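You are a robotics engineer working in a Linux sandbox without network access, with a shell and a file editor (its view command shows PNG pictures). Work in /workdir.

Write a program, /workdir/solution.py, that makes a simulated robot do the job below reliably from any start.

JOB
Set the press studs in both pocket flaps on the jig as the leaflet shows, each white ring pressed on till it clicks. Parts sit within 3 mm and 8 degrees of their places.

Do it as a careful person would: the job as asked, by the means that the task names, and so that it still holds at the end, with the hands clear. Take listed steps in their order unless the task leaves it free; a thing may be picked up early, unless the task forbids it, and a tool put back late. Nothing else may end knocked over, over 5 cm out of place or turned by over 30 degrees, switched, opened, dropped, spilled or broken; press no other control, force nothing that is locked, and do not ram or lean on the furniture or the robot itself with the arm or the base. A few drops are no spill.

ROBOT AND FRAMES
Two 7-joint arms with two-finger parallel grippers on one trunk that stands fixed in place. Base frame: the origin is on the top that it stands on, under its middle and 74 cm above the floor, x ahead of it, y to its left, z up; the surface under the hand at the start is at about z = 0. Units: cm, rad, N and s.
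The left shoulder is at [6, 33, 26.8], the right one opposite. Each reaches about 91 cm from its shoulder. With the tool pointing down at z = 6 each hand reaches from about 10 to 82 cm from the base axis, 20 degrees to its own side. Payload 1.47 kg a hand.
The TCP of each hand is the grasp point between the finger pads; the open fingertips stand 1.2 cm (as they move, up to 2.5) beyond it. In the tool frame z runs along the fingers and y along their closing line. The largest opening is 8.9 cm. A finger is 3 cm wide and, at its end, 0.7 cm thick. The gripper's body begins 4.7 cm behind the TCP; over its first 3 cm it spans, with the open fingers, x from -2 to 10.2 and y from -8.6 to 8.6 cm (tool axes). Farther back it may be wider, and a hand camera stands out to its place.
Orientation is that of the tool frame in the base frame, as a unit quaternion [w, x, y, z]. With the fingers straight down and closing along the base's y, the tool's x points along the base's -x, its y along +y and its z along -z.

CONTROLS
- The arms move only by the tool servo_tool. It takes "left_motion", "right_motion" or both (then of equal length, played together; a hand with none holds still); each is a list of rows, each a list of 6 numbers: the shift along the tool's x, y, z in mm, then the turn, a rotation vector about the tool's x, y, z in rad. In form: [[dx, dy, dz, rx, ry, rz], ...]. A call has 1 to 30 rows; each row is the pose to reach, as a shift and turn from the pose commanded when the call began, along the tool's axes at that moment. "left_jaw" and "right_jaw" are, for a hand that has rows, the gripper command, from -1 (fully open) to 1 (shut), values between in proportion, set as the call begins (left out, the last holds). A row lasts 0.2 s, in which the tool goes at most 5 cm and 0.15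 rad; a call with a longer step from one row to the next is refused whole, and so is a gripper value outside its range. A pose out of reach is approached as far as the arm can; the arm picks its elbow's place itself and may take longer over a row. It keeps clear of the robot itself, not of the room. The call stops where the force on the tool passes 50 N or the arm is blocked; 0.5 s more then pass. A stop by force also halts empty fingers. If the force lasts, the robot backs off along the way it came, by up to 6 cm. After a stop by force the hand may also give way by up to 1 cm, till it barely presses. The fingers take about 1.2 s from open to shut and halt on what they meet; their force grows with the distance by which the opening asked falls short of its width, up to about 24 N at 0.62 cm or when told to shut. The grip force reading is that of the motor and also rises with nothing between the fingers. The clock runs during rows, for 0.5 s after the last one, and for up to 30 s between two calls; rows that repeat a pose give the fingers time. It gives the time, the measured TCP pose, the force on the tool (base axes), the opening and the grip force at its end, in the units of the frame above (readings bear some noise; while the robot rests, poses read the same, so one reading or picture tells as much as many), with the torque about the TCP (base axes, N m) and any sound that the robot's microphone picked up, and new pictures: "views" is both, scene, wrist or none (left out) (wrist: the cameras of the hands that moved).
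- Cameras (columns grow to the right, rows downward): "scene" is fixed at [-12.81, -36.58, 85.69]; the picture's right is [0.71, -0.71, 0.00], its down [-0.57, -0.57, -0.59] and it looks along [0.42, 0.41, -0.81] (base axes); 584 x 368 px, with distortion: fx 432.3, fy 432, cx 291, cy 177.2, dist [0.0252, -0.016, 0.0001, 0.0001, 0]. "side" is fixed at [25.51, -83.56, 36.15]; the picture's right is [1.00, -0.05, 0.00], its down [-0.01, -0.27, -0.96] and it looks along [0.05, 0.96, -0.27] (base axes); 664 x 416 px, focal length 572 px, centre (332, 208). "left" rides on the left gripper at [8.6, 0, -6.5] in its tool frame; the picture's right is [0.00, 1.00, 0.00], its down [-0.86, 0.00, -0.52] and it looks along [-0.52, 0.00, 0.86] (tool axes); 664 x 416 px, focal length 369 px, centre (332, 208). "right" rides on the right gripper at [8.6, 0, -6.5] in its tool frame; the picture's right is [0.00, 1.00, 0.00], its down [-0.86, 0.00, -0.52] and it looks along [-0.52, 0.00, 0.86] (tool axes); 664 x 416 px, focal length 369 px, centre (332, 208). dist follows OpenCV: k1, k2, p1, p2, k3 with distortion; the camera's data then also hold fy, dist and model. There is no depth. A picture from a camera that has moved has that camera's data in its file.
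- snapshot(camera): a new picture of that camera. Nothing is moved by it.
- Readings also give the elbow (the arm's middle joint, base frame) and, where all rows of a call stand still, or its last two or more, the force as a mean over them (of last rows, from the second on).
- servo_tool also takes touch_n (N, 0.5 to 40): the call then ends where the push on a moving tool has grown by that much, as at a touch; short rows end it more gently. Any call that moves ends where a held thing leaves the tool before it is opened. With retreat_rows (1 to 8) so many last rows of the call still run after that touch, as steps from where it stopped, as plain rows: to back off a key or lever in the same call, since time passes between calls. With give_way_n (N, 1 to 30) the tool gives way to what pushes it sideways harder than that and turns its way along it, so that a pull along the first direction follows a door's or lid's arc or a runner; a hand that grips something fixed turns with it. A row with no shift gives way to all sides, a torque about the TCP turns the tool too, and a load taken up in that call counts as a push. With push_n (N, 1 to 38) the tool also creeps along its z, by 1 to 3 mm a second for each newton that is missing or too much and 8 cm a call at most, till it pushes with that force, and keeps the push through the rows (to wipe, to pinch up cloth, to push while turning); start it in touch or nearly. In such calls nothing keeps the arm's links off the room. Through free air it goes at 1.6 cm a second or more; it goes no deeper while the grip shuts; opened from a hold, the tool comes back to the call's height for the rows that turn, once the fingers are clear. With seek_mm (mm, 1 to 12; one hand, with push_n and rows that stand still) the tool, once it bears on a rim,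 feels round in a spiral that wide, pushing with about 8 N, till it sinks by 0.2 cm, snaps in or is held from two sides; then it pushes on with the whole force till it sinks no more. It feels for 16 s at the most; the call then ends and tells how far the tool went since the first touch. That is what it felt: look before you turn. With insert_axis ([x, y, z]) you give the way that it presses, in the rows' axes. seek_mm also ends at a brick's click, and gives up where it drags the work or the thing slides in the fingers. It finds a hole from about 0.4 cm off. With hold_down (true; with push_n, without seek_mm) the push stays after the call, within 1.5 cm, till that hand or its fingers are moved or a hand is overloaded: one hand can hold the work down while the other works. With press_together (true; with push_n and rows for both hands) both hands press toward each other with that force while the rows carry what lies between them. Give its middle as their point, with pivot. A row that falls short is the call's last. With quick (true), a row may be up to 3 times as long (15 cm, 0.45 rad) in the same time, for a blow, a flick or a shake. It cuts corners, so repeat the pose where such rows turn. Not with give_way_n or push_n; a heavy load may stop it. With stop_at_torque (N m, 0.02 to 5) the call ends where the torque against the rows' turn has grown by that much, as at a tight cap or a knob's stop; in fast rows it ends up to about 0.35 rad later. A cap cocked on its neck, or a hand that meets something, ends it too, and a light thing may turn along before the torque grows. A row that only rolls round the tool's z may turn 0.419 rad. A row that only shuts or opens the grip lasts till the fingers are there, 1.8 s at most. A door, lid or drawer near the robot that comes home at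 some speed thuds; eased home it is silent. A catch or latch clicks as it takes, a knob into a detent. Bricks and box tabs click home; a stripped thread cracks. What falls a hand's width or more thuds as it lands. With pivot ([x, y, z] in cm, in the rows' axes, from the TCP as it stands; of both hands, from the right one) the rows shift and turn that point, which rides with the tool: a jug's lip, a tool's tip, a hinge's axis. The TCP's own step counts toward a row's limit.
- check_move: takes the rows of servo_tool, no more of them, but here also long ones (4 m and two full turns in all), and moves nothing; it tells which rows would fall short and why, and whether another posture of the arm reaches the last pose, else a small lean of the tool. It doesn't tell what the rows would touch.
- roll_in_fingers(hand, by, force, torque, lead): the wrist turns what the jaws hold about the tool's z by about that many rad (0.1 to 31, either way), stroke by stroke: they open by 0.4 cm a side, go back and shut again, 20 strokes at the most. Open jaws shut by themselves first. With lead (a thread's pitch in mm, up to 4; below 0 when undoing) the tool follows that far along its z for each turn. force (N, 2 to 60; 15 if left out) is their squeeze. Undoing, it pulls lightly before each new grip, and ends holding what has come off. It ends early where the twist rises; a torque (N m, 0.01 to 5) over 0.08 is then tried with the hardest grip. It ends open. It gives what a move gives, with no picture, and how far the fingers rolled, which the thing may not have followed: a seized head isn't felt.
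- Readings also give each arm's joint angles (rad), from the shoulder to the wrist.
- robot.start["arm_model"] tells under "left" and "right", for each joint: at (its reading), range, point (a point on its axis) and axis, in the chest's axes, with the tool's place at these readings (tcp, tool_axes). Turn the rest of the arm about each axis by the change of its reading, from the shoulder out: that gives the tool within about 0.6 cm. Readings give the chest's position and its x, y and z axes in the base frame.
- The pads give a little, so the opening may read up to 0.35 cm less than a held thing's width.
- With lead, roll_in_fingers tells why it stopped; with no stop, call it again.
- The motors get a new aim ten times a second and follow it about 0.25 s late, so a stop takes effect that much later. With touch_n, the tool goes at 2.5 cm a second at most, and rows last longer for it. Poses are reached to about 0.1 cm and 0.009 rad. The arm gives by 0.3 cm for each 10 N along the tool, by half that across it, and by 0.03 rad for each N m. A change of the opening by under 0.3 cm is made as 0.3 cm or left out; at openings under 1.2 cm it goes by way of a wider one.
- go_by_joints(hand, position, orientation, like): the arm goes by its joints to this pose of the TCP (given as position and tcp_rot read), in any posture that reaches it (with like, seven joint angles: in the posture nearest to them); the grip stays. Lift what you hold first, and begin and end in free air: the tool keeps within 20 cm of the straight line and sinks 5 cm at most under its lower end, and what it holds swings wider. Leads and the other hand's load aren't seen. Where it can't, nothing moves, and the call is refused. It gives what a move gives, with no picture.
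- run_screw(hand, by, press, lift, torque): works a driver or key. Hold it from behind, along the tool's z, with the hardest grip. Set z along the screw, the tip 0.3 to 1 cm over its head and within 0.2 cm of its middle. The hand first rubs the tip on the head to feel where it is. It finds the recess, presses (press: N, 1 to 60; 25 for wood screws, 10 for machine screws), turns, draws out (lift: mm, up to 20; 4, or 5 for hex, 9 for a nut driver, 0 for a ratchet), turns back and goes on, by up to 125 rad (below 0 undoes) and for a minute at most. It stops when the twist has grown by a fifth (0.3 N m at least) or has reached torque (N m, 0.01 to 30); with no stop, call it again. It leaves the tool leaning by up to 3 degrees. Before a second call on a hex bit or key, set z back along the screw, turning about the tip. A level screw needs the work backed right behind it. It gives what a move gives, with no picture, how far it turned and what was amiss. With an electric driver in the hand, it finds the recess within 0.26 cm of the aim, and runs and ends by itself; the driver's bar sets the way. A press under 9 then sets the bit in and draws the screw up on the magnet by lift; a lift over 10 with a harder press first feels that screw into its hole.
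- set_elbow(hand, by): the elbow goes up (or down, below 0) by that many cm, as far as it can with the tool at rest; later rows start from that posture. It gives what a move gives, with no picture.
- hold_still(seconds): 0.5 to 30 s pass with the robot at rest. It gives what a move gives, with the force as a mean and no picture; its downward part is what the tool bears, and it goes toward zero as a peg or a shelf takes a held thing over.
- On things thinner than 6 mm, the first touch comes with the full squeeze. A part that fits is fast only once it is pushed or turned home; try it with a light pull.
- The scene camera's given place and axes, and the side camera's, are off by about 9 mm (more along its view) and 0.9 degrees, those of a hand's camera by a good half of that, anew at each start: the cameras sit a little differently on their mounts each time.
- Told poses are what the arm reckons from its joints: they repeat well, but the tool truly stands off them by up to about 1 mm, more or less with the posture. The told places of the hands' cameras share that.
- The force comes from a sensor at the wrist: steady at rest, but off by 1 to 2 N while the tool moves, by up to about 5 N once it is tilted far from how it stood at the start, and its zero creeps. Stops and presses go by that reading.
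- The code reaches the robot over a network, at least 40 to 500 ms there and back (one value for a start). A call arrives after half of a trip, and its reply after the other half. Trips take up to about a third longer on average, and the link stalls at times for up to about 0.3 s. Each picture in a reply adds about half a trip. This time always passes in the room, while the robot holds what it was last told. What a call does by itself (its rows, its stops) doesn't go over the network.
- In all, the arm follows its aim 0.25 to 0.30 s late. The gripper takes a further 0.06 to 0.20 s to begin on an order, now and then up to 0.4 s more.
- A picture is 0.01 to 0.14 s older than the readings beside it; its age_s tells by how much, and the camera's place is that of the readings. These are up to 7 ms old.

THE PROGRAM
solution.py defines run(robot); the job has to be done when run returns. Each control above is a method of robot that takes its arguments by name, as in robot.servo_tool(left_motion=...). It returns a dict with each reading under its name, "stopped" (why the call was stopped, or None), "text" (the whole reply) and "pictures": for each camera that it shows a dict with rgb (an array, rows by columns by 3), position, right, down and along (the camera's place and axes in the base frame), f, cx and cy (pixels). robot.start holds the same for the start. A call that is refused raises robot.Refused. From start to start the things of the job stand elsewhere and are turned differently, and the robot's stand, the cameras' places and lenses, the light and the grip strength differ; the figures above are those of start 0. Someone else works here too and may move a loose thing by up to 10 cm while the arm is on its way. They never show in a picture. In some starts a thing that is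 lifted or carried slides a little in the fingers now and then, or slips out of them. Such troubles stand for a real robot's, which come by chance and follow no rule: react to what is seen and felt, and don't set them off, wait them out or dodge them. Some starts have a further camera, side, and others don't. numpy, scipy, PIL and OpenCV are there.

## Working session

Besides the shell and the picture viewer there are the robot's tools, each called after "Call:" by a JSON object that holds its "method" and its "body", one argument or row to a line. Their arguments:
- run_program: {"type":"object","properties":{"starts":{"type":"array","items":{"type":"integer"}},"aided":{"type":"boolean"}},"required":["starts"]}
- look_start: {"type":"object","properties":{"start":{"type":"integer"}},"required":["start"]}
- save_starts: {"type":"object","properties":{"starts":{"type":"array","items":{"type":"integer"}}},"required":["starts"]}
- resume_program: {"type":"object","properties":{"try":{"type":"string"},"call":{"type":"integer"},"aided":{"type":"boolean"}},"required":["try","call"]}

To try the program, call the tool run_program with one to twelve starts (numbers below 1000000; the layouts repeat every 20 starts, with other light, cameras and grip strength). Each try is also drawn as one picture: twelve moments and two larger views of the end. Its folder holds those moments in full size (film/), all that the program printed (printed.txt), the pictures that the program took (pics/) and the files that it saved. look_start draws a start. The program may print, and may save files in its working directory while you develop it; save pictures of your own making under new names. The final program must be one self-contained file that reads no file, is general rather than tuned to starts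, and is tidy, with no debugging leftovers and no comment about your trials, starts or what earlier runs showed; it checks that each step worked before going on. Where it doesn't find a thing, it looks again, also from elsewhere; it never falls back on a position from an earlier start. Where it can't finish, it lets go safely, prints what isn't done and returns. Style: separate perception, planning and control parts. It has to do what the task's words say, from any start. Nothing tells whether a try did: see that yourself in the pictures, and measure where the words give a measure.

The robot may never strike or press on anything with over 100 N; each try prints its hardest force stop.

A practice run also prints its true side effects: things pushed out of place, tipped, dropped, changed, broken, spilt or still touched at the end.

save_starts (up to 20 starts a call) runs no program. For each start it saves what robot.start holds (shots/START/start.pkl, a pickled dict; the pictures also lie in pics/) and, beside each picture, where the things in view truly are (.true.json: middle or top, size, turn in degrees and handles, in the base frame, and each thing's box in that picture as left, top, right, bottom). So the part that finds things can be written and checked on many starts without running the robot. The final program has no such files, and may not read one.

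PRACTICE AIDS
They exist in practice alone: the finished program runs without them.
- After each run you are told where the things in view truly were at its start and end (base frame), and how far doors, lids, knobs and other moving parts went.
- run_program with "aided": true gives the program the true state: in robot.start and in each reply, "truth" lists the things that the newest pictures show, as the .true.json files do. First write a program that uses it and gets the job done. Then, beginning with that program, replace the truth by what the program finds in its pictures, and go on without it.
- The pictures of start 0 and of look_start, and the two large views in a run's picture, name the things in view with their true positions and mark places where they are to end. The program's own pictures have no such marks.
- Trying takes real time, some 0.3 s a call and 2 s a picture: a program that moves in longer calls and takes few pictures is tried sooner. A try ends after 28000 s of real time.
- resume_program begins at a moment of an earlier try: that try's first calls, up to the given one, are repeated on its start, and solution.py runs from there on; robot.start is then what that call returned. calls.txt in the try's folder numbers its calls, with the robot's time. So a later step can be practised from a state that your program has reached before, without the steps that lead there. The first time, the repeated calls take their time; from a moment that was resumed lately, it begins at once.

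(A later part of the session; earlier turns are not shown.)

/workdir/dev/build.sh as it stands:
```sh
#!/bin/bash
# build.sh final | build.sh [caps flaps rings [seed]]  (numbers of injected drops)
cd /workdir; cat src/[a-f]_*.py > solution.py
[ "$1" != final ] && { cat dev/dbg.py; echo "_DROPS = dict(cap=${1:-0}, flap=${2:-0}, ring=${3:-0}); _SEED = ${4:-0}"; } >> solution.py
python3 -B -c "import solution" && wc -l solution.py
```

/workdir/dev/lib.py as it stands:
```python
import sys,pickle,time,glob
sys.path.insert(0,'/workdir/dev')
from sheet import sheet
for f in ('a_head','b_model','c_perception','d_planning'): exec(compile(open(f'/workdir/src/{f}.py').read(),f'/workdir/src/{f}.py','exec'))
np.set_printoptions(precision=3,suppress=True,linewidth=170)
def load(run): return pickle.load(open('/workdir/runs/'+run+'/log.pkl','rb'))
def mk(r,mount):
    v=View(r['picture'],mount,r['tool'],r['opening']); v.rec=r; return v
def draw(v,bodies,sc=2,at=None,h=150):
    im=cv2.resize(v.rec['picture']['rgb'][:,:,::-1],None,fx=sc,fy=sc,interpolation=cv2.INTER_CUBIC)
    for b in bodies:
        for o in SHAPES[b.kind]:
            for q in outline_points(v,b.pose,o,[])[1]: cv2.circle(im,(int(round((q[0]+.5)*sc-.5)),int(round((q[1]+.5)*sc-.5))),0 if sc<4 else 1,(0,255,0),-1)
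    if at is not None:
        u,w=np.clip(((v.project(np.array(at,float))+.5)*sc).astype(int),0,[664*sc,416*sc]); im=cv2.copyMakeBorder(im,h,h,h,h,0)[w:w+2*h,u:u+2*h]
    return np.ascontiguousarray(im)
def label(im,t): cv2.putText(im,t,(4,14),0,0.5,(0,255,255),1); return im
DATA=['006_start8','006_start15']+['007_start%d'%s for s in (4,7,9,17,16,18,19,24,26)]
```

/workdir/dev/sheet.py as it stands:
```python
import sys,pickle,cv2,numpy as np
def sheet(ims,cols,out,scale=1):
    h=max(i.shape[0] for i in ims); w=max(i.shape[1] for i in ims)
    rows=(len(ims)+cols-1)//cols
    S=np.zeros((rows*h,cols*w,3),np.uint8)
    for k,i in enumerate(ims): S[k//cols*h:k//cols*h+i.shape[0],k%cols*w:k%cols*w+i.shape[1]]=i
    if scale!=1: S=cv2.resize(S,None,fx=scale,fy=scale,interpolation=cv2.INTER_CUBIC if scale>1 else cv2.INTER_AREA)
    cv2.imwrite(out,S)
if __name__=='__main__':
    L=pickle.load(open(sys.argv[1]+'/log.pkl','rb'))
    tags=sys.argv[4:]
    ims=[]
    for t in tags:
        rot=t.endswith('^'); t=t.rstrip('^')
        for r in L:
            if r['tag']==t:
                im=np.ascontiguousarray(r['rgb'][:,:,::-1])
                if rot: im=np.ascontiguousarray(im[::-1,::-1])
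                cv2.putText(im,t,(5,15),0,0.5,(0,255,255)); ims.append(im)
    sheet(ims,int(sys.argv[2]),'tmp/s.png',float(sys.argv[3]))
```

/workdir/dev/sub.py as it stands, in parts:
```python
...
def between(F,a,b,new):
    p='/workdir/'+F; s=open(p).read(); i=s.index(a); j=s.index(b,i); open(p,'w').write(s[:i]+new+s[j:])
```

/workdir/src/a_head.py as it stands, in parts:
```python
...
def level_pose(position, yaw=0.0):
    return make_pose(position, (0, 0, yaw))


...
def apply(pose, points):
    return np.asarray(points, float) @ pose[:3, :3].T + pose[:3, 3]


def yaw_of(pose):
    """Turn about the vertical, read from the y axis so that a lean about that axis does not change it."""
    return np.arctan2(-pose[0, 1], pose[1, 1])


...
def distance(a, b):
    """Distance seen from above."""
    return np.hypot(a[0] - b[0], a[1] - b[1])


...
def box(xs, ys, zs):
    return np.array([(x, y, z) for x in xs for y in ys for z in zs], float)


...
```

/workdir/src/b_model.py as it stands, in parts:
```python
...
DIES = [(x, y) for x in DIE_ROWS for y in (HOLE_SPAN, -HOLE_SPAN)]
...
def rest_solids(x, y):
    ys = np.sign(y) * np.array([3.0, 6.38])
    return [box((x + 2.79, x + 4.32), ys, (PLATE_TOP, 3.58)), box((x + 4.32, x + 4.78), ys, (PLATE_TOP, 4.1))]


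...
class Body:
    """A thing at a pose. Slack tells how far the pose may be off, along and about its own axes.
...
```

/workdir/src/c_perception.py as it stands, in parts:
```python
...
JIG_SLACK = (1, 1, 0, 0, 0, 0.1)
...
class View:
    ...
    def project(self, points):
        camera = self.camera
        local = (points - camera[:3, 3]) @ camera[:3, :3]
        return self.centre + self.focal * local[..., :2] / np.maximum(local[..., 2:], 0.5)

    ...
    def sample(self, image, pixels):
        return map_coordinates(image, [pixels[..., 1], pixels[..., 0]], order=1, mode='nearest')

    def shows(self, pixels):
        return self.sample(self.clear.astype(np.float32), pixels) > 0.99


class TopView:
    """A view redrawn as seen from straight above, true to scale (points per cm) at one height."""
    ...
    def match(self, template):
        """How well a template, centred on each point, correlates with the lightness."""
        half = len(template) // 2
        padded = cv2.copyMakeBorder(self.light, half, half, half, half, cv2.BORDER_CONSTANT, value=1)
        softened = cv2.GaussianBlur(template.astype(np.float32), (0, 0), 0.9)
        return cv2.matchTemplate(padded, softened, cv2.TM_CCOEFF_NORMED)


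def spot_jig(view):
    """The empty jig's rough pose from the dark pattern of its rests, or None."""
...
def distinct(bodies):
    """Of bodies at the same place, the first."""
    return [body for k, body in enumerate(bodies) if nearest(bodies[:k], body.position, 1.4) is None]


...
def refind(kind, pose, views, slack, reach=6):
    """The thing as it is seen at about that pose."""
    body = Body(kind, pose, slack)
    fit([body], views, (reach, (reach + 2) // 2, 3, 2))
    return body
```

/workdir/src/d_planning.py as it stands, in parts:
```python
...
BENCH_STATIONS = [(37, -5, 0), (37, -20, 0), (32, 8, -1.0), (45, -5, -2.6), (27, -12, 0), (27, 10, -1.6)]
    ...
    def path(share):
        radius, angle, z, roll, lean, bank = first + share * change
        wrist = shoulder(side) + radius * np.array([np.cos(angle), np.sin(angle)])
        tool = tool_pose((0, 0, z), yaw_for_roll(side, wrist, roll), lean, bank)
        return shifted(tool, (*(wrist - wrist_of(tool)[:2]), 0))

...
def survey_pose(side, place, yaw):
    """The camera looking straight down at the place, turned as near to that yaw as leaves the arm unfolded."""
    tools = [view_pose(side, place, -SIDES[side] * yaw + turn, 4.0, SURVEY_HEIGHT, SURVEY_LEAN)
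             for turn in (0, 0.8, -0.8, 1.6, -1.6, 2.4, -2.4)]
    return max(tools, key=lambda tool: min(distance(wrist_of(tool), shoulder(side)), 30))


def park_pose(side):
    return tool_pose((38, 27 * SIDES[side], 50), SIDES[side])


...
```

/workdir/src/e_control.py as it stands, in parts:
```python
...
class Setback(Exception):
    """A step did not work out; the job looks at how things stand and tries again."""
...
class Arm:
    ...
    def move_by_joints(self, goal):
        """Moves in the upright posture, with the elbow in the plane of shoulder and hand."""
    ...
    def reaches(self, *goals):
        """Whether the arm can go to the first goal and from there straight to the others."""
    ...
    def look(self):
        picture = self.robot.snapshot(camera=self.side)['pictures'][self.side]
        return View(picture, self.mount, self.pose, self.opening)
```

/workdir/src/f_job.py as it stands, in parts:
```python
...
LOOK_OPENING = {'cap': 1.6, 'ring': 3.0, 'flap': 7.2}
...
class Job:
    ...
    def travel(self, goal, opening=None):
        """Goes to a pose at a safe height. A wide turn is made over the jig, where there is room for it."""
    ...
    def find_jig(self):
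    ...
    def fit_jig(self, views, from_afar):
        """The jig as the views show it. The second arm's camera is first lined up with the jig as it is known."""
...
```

View /workdir/tmp/s.png

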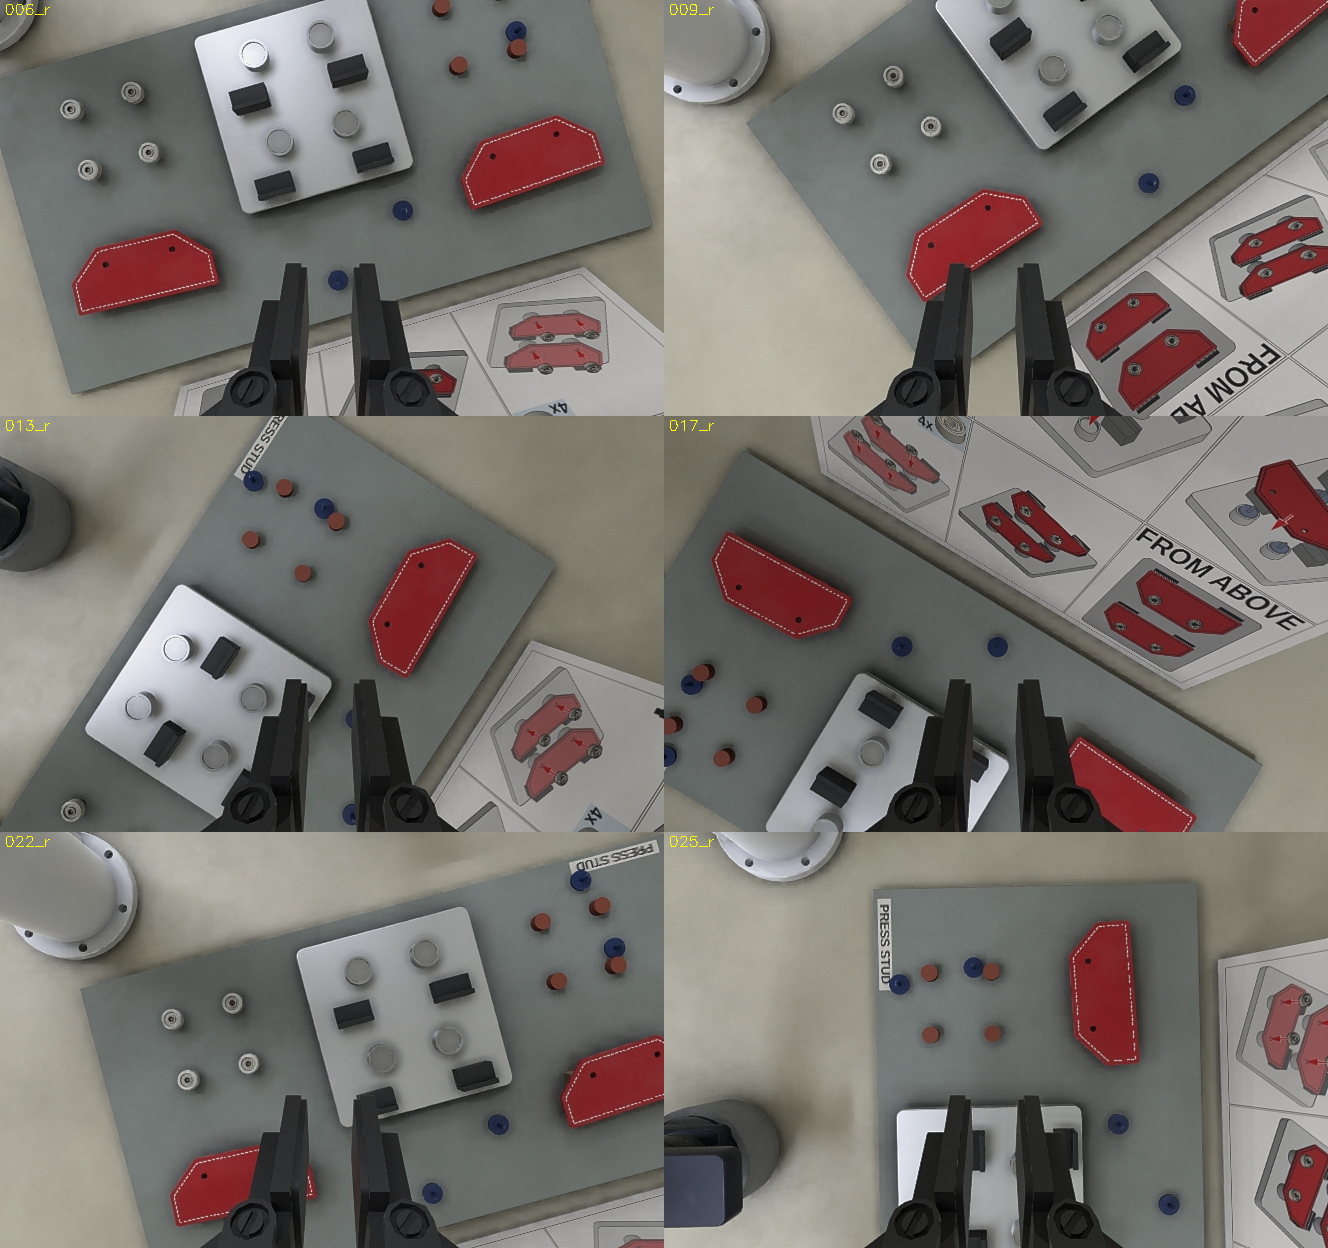

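```bash
cd /workdir/dev; cat >> lib.py <<'E'

import json
CAM=np.eye(4); CAM[:3,:3]=np.transpose([[0,1,0],[-0.857,0,-0.515],[-0.515,0,0.857]]); CAM[:3,3]=[8.6,0,-6.5]
def pview(path,opening=1.6,mount=None):
    p=json.load(open(path[:-4]+'.json')); p['rgb']=cv2.imread(path)[:,:,::-1]
    c=np.eye(4); c[:3,:3]=np.transpose([p['right'],p['down'],p['along']]); c[:3,3]=p['position']
    return mk(dict(picture=p,tool=c@np.linalg.inv(CAM),opening=opening),np.zeros(6) if mount is None else mount)
E
cat > t30.py <<'E'
from lib import *
for n in '006 009 013 017 022 025'.split():
    view=pview(f'/workdir/runs/036_start103/pics/{n}_right.png')
    top = TopView(view, 3.6, 4); best=(0,)
    for yaw in np.radians(np.arange(-45, 46, 3)):
        rests = [apply(level_pose((0, 0, 0), yaw), np.vstack(rest_solids(*die))) for die in DIES]
        _, score, _, (column, row) = cv2.minMaxLoc(top.match(1 - top.draw(rests, 36)))
        if score>best[0]: best=(score,top.points[row,column],yaw)
    pose=level_pose(best[1]*[1,1,0],best[2])
    rests = view.project(apply(pose, [rest_solids(*die)[0].mean(axis=0) for die in DIES]))
    print(n,best,view.shows(rests),view.sample(view.channels['light'], rests))
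    if n=='006': cv2.imwrite('/workdir/tmp/s.png',cv2.resize(np.clip(top.light*100,0,255).astype(np.uint8),None,fx=3,fy=3))
E
python t30.py
```

```text
006 (0.48239487409591675, array([27.75 , -4.749,  3.6  ]), np.float64(0.0)) [ True  True  True  True] [0.389 0.427 0.433 0.493]
009 (0.49573495984077454, array([27.108, -5.601,  3.6  ]), np.float64(0.0)) [ True  True False  True] [0.301 0.31  0.954 0.364]
013 (0.4195283353328705, array([18.997, -4.313,  3.6  ]), np.float64(0.0)) [ True  True  True  True] [0.425 0.365 0.902 0.86 ]
017 (0.38843265175819397, array([ 31.791, -26.312,   3.6  ]), np.float64(-0.6283185307179586)) [ True False False False] [0.411 1.076 0.305 0.71 ]
022 (0.508617639541626, array([18.801, -5.226,  3.6  ]), np.float64(0.0)) [ True  True  True  True] [0.293 0.304 0.893 0.921]
025 (0.3702280819416046, array([20.288, 10.457,  3.6  ]), np.float64(0.0)) [ True  True  True  True] [0.678 0.747 0.22  0.904]
```

```bash
cd /workdir/dev; cat > t31.py <<'E'
from lib import *
import os,re
seen={}
for d in sorted(glob.glob('/workdir/runs/0[12-9]*_start*')):
    s=int(d.split('start')[1]); f=sorted(glob.glob(d+'/pics/00[1-9]_right.png'))
    if f and os.path.exists(d+'/calls.txt') and 'go_by_joints' in open(d+'/calls.txt').readline(): seen[s]=f[0]
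def best_of(view,mode):
    top = TopView(view, 3.6, 4); best=(0,)
    if mode>=1:
        top.light=top.light/np.maximum(cv2.morphologyEx(top.light,cv2.MORPH_CLOSE,cv2.getStructuringElement(cv2.MORPH_ELLIPSE,(15,15))),0.05)
    maps=[]
    for yaw in np.radians(np.arange(-45, 46, 3)):
        rests = [apply(level_pose((0, 0, 0), yaw), np.vstack(rest_solids(*die))) for die in DIES]
        m=top.match(1 - top.draw(rests, 36)); maps.append(m)
        _, score, _, (column, row) = cv2.minMaxLoc(m)
        if score>best[0]: best=(score,top.points[row,column],yaw)
    m=np.max(maps,axis=0); m[np.linalg.norm(top.points-best[1],axis=2)<3]=0
    return best,m.max()
R=[]
for s,f in sorted(seen.items()):
    view=pview(f)
    (a,a2),(b,b2)=best_of(view,0),best_of(view,1)
    R.append((s,a[0],a2,b[0],b2,distance(a[1],b[1]),refind('jig',level_pose(b[1]*[1,1,0],b[2]),[view],JIG_SLACK).support))
R=np.array(R); print(len(R)); print(R[np.argsort(R[:,1])][:12]); print(R.min(0),R.max(0),np.median(R,0))
pickle.dump(seen,open('/workdir/tmp/firsts.pkl','wb'))
E
time python t31.py
```

```text
72
[[ 31.      0.475   0.406   0.624   0.572   0.25    0.414]
 [103.      0.482   0.357   0.646   0.578   0.25    0.381]
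 [ 51.      0.511   0.446   0.694   0.608   0.      0.458]
 [ 61.      0.513   0.385   0.702   0.579   0.25    0.463]
 [106.      0.522   0.398   0.712   0.555   0.25    0.413]
 [ 43.      0.543   0.392   0.749   0.553   0.25    0.685]
 [231.      0.547   0.471   0.725   0.617   0.25    0.666]
 [  8.      0.551   0.392   0.67    0.562   0.      0.478]
 [  1.      0.554   0.368   0.77    0.556   0.      0.744]
 [ 47.      0.555   0.424   0.687   0.638   0.354   0.429]
 [105.      0.557   0.48    0.703   0.667   0.      0.412]
 [ 23.      0.558   0.388   0.784   0.547   0.      0.563]]
[1.    0.475 0.357 0.624 0.53  0.    0.381] [297.      0.717   0.564   0.857   0.709   8.      0.87 ] [42.5    0.605  0.453  0.751  0.618  0.     0.619]
real	0m12.742s
user	0m12.634s
sys	0m0.103s
```

```bash
cd /workdir/dev; cat > t32.py <<'E'
from lib import *
seen=pickle.load(open('/workdir/tmp/firsts.pkl','rb'))
def best_of(view,mode):
    top = TopView(view, 3.6, 4); best=(0,)
    if mode==1: top.light=np.minimum(top.light,1)
    if mode==2: top.light=np.minimum(top.light,0.8)
    if mode==3: top.light=np.minimum(top.light,1.3)
    if mode==4: top.light=np.log(top.light+0.05)
    maps=[]
    for yaw in np.radians(np.arange(-45, 46, 3)):
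        P=level_pose((0, 0, 0), yaw)
        rests = [apply(P, np.vstack(rest_solids(*die))) for die in DIES]
        T=1 - top.draw(rests, 36)
        if mode in (3,4): T=0.5*top.draw([apply(P,box((-8.3,8.3),(-8,8),(0,)))],44)-1.2*top.draw(rests,44)
        m=top.match(T); maps.append(m)
        _, score, _, (column, row) = cv2.minMaxLoc(m)
        if score>best[0]: best=(score,top.points[row,column],yaw)
    m=np.max(maps,axis=0); m[np.linalg.norm(top.points-best[1],axis=2)<3]=0
    return best,m.max()
V={s:pview(f) for s,f in seen.items()}
ref={s:best_of(v,0)[0] for s,v in V.items()}
for mode in (1,2,3,4):
    R=[]
    for s,view in V.items():
        b,b2=best_of(view,mode); R.append((s,b[0],b2,b[0]-b2,distance(ref[s][1],b[1]),abs(b[2])))
    R=np.array(R); print(mode,R.min(0),R.max(0),np.median(R,0), R[R[:,4]>1][:,0])
E
time python t32.py
```

```text
1 [1.    0.598 0.498 0.043 0.    0.   ] [297.      0.9     0.659   0.268   0.354   0.   ] [42.5    0.767  0.605  0.161  0.     0.   ] []
2 [1.    0.637 0.51  0.109 0.    0.   ] [297.      0.931   0.658   0.309   0.354   0.   ] [42.5    0.806  0.612  0.18   0.25   0.   ] []
3 [1.    0.718 0.429 0.209 0.    0.   ] [297.      0.856   0.585   0.381   0.354   0.   ] [42.5    0.815  0.492  0.304  0.125  0.   ] []
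4 [1.    0.728 0.34  0.196 0.    0.   ] [297.      0.861   0.611   0.504   0.354   0.   ] [42.5    0.812  0.515  0.3    0.25   0.   ] []
real	0m22.655s
user	0m22.505s
sys	0m0.348s
```

```bash
cd /workdir/dev; python - <<'E'
from sub import *
between(C,'def spot_jig(view):','def distinct(','''def spot_jig(view):
    """The empty jig, roughly, by the pattern of its dark rests on its bright plate; support is how well that fits."""
    top = TopView(view, 3.6, 4)
    top.light = np.minimum(top.light, 1.3)
    choices = []
    for yaw in np.radians(np.arange(-45, 46, 3)):
        turned = level_pose((0, 0, 0), yaw)
        plate = top.draw([apply(turned, box((-8.3, 8.3), (-8, 8), (0,)))], 44)
        rests = top.draw([apply(turned, np.vstack(rest_solids(*die))) for die in DIES], 44)
        _, score, _, (column, row) = cv2.minMaxLoc(top.match(plate - 2.4 * rests))
        choices.append(Body('jig', level_pose(top.points[row, column] * [1, 1, 0], yaw), support=score))
    return max(choices, key=lambda choice: choice.support)


''')
E
sed -n '/^def spot_jig/,/^def distinct/p' ../src/c_perception.py
cat > t33.py <<'E'
from lib import *
for f in sorted(glob.glob('/workdir/runs/036_start103/pics/0[0-2]?_right.png'))[1:]:
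    b=spot_jig(pview(f)); print(f[-14:],b.position,yaw_of(b.pose),b.support)
E
python t33.py; cat sub.py; grep -c . ../runs/036_start109/calls.txt; ls ../runs/036_start109/pics | grep png | head -70 | tr '\n' ' '
```

```text
def spot_jig(view):
    """The empty jig, roughly, by the pattern of its dark rests on its bright plate; support is how well that fits."""
    top = TopView(view, 3.6, 4)
    top.light = np.minimum(top.light, 1.3)
    choices = []
    for yaw in np.radians(np.arange(-45, 46, 3)):
        turned = level_pose((0, 0, 0), yaw)
        plate = top.draw([apply(turned, box((-8.3, 8.3), (-8, 8), (0,)))], 44)
        rests = top.draw([apply(turned, np.vstack(rest_solids(*die))) for die in DIES], 44)
        _, score, _, (column, row) = cv2.minMaxLoc(top.match(plate - 2.4 * rests))
        choices.append(Body('jig', level_pose(top.points[row, column] * [1, 1, 0], yaw), support=score))
    return max(choices, key=lambda choice: choice.support)


def distinct(bodies):
/006_right.png [27.5   -4.749  0.   ] -0.0 0.7491247653961182
/009_right.png [27.108 -5.851  0.   ] -0.0 0.6245706677436829
/013_right.png [18.747 -3.813  0.   ] -0.05235987755982989 0.5642259120941162
/017_right.png [27.041 -4.812  0.   ] -0.0 0.4319570064544678
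/022_right.png [27.051 -5.226  0.   ] -0.0 0.6436986327171326
/025_right.png [ 6.788 20.207  0.   ] 0.1047197551196598 0.4222351312637329
def sub(p,a,b):
    p='/workdir/'+p
    s=open(p).read(); assert s.count(a)==1,(p,a,s.count(a)); open(p,'w').write(s.replace(a,b))
A,B,C,D,E_,F='src/a_head.py','src/b_model.py','src/c_perception.py','src/d_planning.py','src/e_control.py','src/f_job.py'
def between(F,a,b,new):
    p='/workdir/'+F; s=open(p).read(); i=s.index(a); j=s.index(b,i); open(p,'w').write(s[:i]+new+s[j:])
660
000_left.png 000_right.png 000_scene.png 000_side.png 006_right.png 011_right.png 013_right.png 016_right.png 019_right.png 021_right.png 026_right.png 030_right.png 034_right.png 038_right.png 042_right.png 045_right.png 054_right.png 057_right.png 061_right.png 065_right.png 068_right.png 072_right.png 076_right.png 080_right.png 089_right.png 091_right.png 095_right.png 098_right.png 102_right.png 105_right.png 109_right.png 112_right.png 122_right.png 124_right.png 128_right.png 131_right.png 134_right.png 138_right.png 144_right.png 152_right.png 154_right.png 157_right.png 161_right.png 164_right.png 168_right.png 173_right.png 177_right.png 182_right.png 186_right.png 191_right.png 199_right.png 206_right.png 224_right.png 229_right.png 233_right.png 239_right.png 246_right.png 248_right.png 252_right.png 255_right.png 258_right.png 261_right.png 264_right.png 268_right.png 275_right.png 277_right.png 281_right.png 284_right.png 287_right.png 290_right.png 
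```

View /workdir/runs/036_start109/film.png

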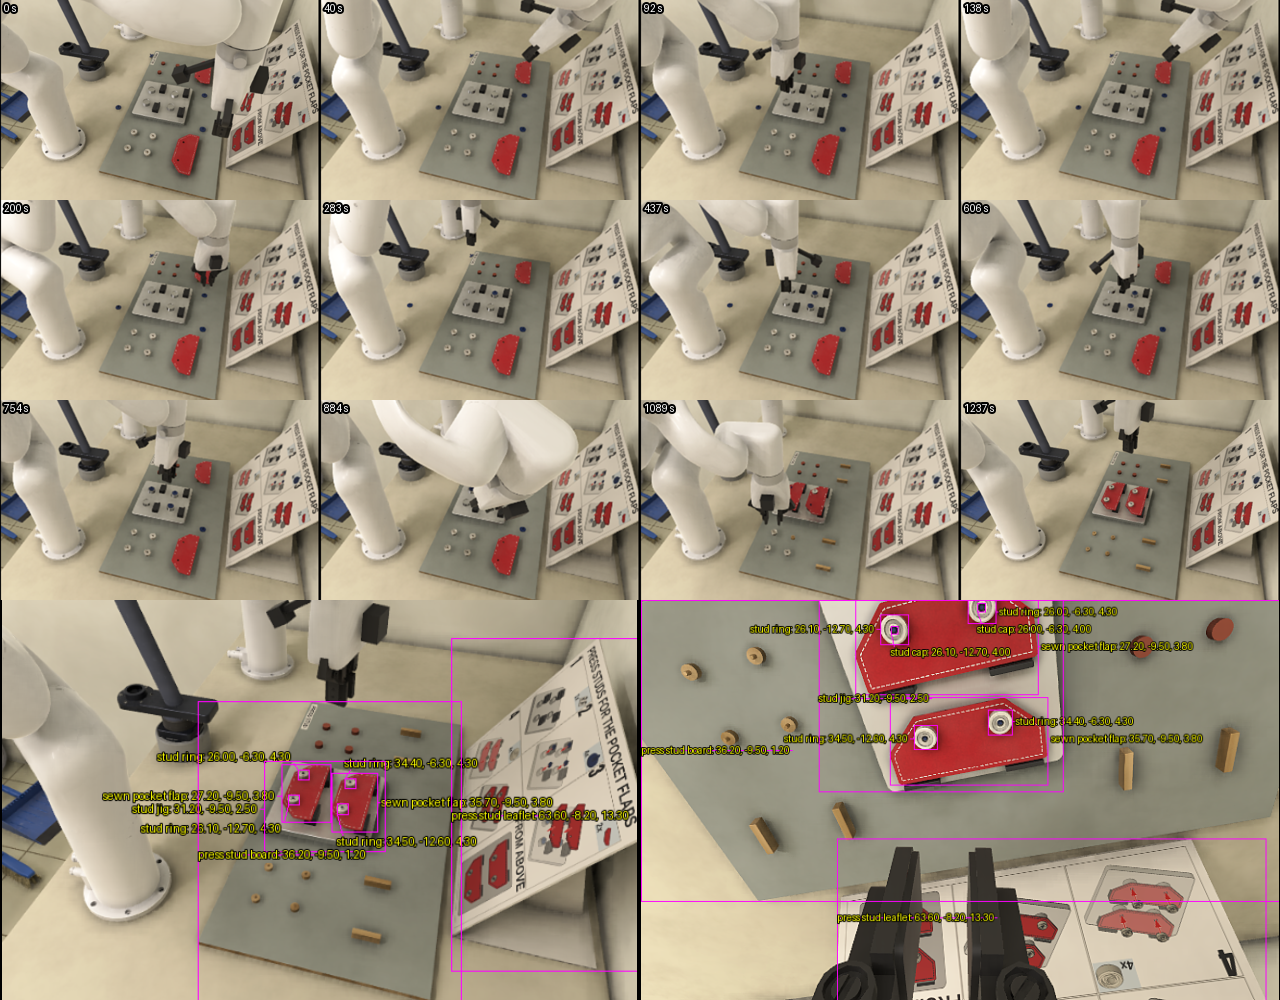

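```bash
cd /workdir/dev; python - <<'E'
from sub import *
between(F,'    def find_jig(self):','    def fit_jig(','''    def find_jig(self):
        """The jig's rough pose from the first station that shows it clearly, or else from the best one."""
        self.arms['left'].move_by_joints(park_pose('left'))
        self.arm.move_by_joints(survey_pose('right', BENCH_STATIONS[0], 0))
        best, best_view = Body('jig', None, support=0.45), None
        for *place, yaw in BENCH_STATIONS:
            station = survey_pose(self.arm.side, place, yaw)
            if best.support < 0.68 and self.arm.reaches(station):
                self.travel(station, LOOK_OPENING['cap'])
                view = self.arm.look()
                jig = spot_jig(view)
                if jig.support > best.support:
                    best, best_view = jig, view
        if best_view is None:
            raise Setback('the jig was not found')
        return refind('jig', best.pose, [best_view], JIG_SLACK).pose

''')
E
cat dbg.py | head -80; cd ..; dev/build.sh
```

```text
# ---- development tracing ----
import pickle as _pk, traceback as _tb
np.set_printoptions(precision=2, suppress=True, linewidth=200)
_LOG, _TR, _ST = [], [], dict(depth=0, calls=0, clock=0, truth=None, tag='', job=None)
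def _t(*a): _TR.append('%3d %5.0f ' % (_ST['calls'], _ST['clock']) + ' ' * _ST['depth'] + ' '.join(map(str, a)))
def _f(x):
    if isinstance(x, Body): return '<%s %s yaw %.0f tilt %.1f sup %.2f>' % (x.kind, x.position, np.degrees(yaw_of(x.pose)), np.degrees(tilt_of(x.pose)), x.support)
    if isinstance(x, Slot): return x.name
    if isinstance(x, Grasp): return '<%s %s open %.1f cost %.1f>' % ('SNATCH' if x.snatch else 'grasp', _f(x.tool), x.opening, x.cost)
    if isinstance(x, View): return 'v%d' % x.index
    if isinstance(x, np.ndarray) and x.shape == (4, 4): return '%s y%.0f l%.0f' % (x[:3, 3], np.degrees(yaw_of(x)), np.degrees(lean_of(x)) if x[2, 2] < 0.5 else 0)
    if isinstance(x, (list, tuple)): return '[' + ' '.join(_f(e) for e in x[:6]) + ']'
    if isinstance(x, float): return '%.2f' % x
    return str(x)
def _trace(owner, name, quiet=False):
    fn = owner[name] if isinstance(owner, dict) else getattr(owner, name)
    def w(*a, **k):
        args = ' '.join(_f(x) for x in a if not isinstance(x, (Job, Arm, Site)))
        if not quiet: _t(name, args); _ST['depth'] += 1; old = _ST['tag']; _ST['tag'] = name
        try:
            r = fn(*a, **k)
        except Exception as e:
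            _t('!!', name, repr(e)); raise
        finally:
            if not quiet: _ST['depth'] -= 1; _ST['tag'] = old
        if quiet: _t(name, args, '->', _f(r))
        elif r is not None: _t(' ->', _f(r))
        if name == 'inspect_jig': _t(' state', ''.join(s.kind[0] if s.done else '-' for s in a[0].slots), 'jig', _f(a[0].jig), 'mount', (a[0].arm.mount * [1, 1, 1, 100, 100, 100]))
        if name in ('carry_over', 'pick') and a[0].held is not None: _t(' grip', a[0].held.position, 'axis', a[0].held.pose[:3, 2])
        return r
    if isinstance(owner, dict): owner[name] = w
    else: setattr(owner, name, w)
for _n in 'work_on withdraw use find_jig inspect_jig look_closely fetch take drag pick put_down carry_over lower_to press_with_fingertips let_go'.split(): _trace(Job, _n)
_trace(Job, 'spot_loose', True)
_fit0 = fit
def refind(kind, pose, views, slack, reach=6, _r=refind):
    b = _r(kind, pose, views, slack, reach)
    if b.support > 0.25 or _ST['tag'] != 'inspect_jig': _t('refind', _f(views), _f(b), 'step', pose_step(pose, b.pose))
    _LOG[views[-1].index].setdefault('bodies', []).append((b.kind, b.pose, b.support))
    return b
def fit(bodies, views, reaches, mount=None):
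    _fit0(bodies, views, reaches, mount)
    if bodies[0].kind == 'jig' and len(views) > 1: _t('fit', _f(views), _f(bodies))
def _look(self, _l=Arm.look):
    v = _l(self); v.index = len(_LOG); r = _ST['snap']
    _LOG.append(dict(picture=dict(r['pictures'][self.side]), tool=v.tool, opening=self.opening, side=self.side, truth=r.get('truth'), tag=_ST['tag'], mount=self.mount, call=_ST['calls']))
    if r.get('truth') and _ST['tag'] in ('carry_over', 'pick'):
        T = [t for t in r['truth'] if t['name'].split()[-1] in ('cap', 'ring', 'flap') and distance(t['centre'], v.tool[:3, 3]) < 2.5]
        _t('truth', [(t['name'].split()[-1], t['centre'], t['tilt'], apply(np.linalg.inv(v.tool), np.array(t['centre']) - [0, 0, .45 * t['name'].endswith('cap')])) for t in T if t['centre'][2] > 4.4 or _ST['tag'] == 'pick'])
    for t in r.get('truth') or []:
        if t['name'].split()[-1] in ('cap', 'ring', 'flap') and t['tilt'] > 4 and _ST['tag'] in ('look_closely', 'fetch') and (key := (t['name'], *np.round(t['centre']))) not in _ST.setdefault('seen', set()):
            _ST['seen'].add(key); _t('TILTED', t['name'].split()[-1], t['centre'], t['tilt'])
    return v
Arm.look = _look
def _inject(fn, k):
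    job = _ST['job']; h = 'left' if 'left_motion' in k else 'right'; rows = k[h + '_motion']
    if job.held is None or len(k) > 1 or len(rows) < 5 or _ST['tag'] not in ('pick', 'carry_over') or not _DROPS.get(job.held.kind): return fn(**k)
    if _ST['rng'].random() > (0.2 if _ST['tag'] == 'pick' else 0.55): return fn(**k)
    i = int(_ST['rng'].integers(2, len(rows) - 1)); P = [make_pose(np.array(r[:3]) / 10, r[3:]) for r in rows]
    if _SEED >= 100:
        over = [j for j in range(2, len(rows) - 1) if 1 < distance(P[j][:3, 3], P[-1][:3, 3]) and np.abs((job.arm.aim @ P[j])[:2, 3] - job.jig[:2, 3]).max() < 8]
        if not over or _ST['tag'] == 'pick': return fn(**k)
        i = int(_ST['rng'].choice(over))
    _DROPS[job.held.kind] -= 1
    fn(**{h + '_motion': rows[:i]}); _ST['calls'] += 1
    rest = [pose_step(P[i - 1], p) * [10, 10, 10, 1, 1, 1] for p in P[i:i + 4]]
    r = dict(fn(**{h + '_motion': [x.tolist() for x in rest], h + '_jaw': 1 - 2 * (job.grasp.width + 0.7) / FULL_OPENING}))
    r['stopped'] = 'DROP ' + job.held.kind; r[h + '_opening'] = 0.0
    return r
def _init(self, robot, _i=Job.__init__):
    _i(self, robot); _ST['job'] = self; _ST['rng'] = np.random.default_rng(int(abs(robot.start['pictures'].get('scene', {'position': [0]})['position'][0]) * 1000) + _SEED)
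Job.__init__ = _init
class _Proxy:
    def __init__(s, r): s._r = r; s.start = r.start; s.Refused = r.Refused
    def __getattr__(s, n):
        fn = getattr(s._r, n)
        def w(**k):
            _ST['calls'] += 1
1647 solution.py
```

Call:
{"method": "run_program", "body": {
  "starts": [109,103]
}}

```text
start 109: the program ran to its end; ended at 1066 s after 575 calls; force stops 0; side effects: none; picture: runs/037_start109/film.png
truly, at the start (base frame, cm): sewn pocket flap middle [42.2, 9.5, 2.4], turned -87.0 degrees; sewn pocket flap middle [42.2, -28.5, 2.4], turned -93.0 degrees; stud cap middle [19.2, 16.7, 1.0], turned 154.0 degrees; stud cap middle [16.5, -15.0, 0.7], turned 130.0 degrees; stud cap middle [44.5, -2.3, 1.6], turned 98.0 degrees; stud cap middle [46.0, -17.8, 1.6], turned 83.0 degrees; stud ring middle [25.7, -25.0, 1.9], turned -90.0 degrees; stud ring middle [25.7, -31.0, 1.9], turned -90.0 degrees; stud ring middle [31.7, -25.0, 1.9], turned -90.0 degrees; stud ring middle [31.7, -31.0, 1.9], turned -90.0 degrees; stud jig middle [31.2, -9.5, 2.5], turned -90.0 degrees; press stud board middle [36.2, -9.5, 1.2], turned -90.0 degrees; press stud leaflet middle [63.6, -8.2, 13.3], turned -90.0 degrees
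truly, at the end (base frame, cm): sewn pocket flap middle [35.7, -9.5, 3.8], turned -90.0 degrees; sewn pocket flap middle [27.2, -9.4, 3.8], turned -89.0 degrees; stud cap middle [26.0, -6.3, 4.0], turned 1.0 degrees; stud cap middle [34.5, -12.7, 4.0], turned 161.0 degrees; stud cap middle [34.5, -6.3, 4.0], turned 159.0 degrees; stud cap middle [26.0, -12.6, 4.0], turned 164.0 degrees; stud ring middle [34.5, -12.7, 4.3], turned -92.0 degrees; stud ring middle [26.0, -12.6, 4.3], turned -90.0 degrees; stud ring middle [34.5, -6.3, 4.3], turned -89.0 degrees; stud ring middle [26.0, -6.3, 4.3], turned -87.0 degrees; stud jig middle [31.2, -9.5, 2.5], turned -90.0 degrees; press stud board middle [36.2, -9.5, 1.2], turned -90.0 degrees; press stud leaflet middle [63.6, -8.2, 13.3], turned -90.0 degrees
Trying again: the cap is not in the fingers
Trying again: the cap is not in the fingers
Trying again: the cap is not in the fingers
Trying again: the cap is not in the fingers
Trying again: the cap is not in the fingers
Trying again: the cap is not in the fingers
Trying again: the cap is not in the fingers
Trying again: the cap is not in the fingers
All four press studs are set.

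start 103: the program ran to its end; ended at 506 s after 308 calls; force stops 0; side effects: none; picture: runs/037_start103/film.png
truly, at the start (base frame, cm): sewn pocket flap middle [37.2, 14.5, 2.4], turned -87.0 degrees; sewn pocket flap middle [37.2, -23.5, 2.4], turned -93.0 degrees; stud cap middle [17.7, 16.0, 1.6], turned -172.0 degrees; stud cap middle [25.0, 17.5, 1.6], turned 23.0 degrees; stud cap middle [43.6, -6.1, 1.6], turned -19.0 degrees; stud cap middle [38.8, 1.9, 1.6], turned 1.0 degrees; stud ring middle [20.7, -20.0, 1.9], turned -90.0 degrees; stud ring middle [20.7, -26.0, 1.9], turned -90.0 degrees; stud ring middle [26.7, -20.0, 1.9], turned -90.0 degrees; stud ring middle [26.7, -26.0, 1.9], turned -90.0 degrees; press stud leaflet middle [59.1, -3.1, 13.3], turned -90.0 degrees; press stud board middle [31.2, -4.5, 1.2], turned -90.0 degrees; stud jig middle [26.2, -4.5, 2.5], turned -90.0 degrees
truly, at the end (base frame, cm): sewn pocket flap middle [22.2, -4.5, 3.8], turned -90.0 degrees; sewn pocket flap middle [30.6, -4.5, 3.8], turned -90.0 degrees; stud cap middle [21.0, -7.7, 4.0], turned -122.0 degrees; stud cap middle [21.1, -1.3, 4.0], turned -147.0 degrees; stud cap middle [29.4, -7.7, 4.0], turned 42.0 degrees; stud cap middle [29.4, -1.3, 4.0], turned 59.0 degrees; stud ring middle [29.4, -7.7, 4.3], turned -90.0 degrees; stud ring middle [21.0, -7.7, 4.3], turned -93.0 degrees; stud ring middle [29.4, -1.3, 4.3], turned -93.0 degrees; stud ring middle [21.1, -1.3, 4.3], turned -90.0 degrees; stud jig middle [26.2, -4.5, 2.5], turned -90.0 degrees; press stud board middle [31.2, -4.5, 1.2], turned -90.0 degrees; press stud leaflet middle [59.1, -3.1, 13.3], turned -90.0 degrees
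All four press studs are set.
```

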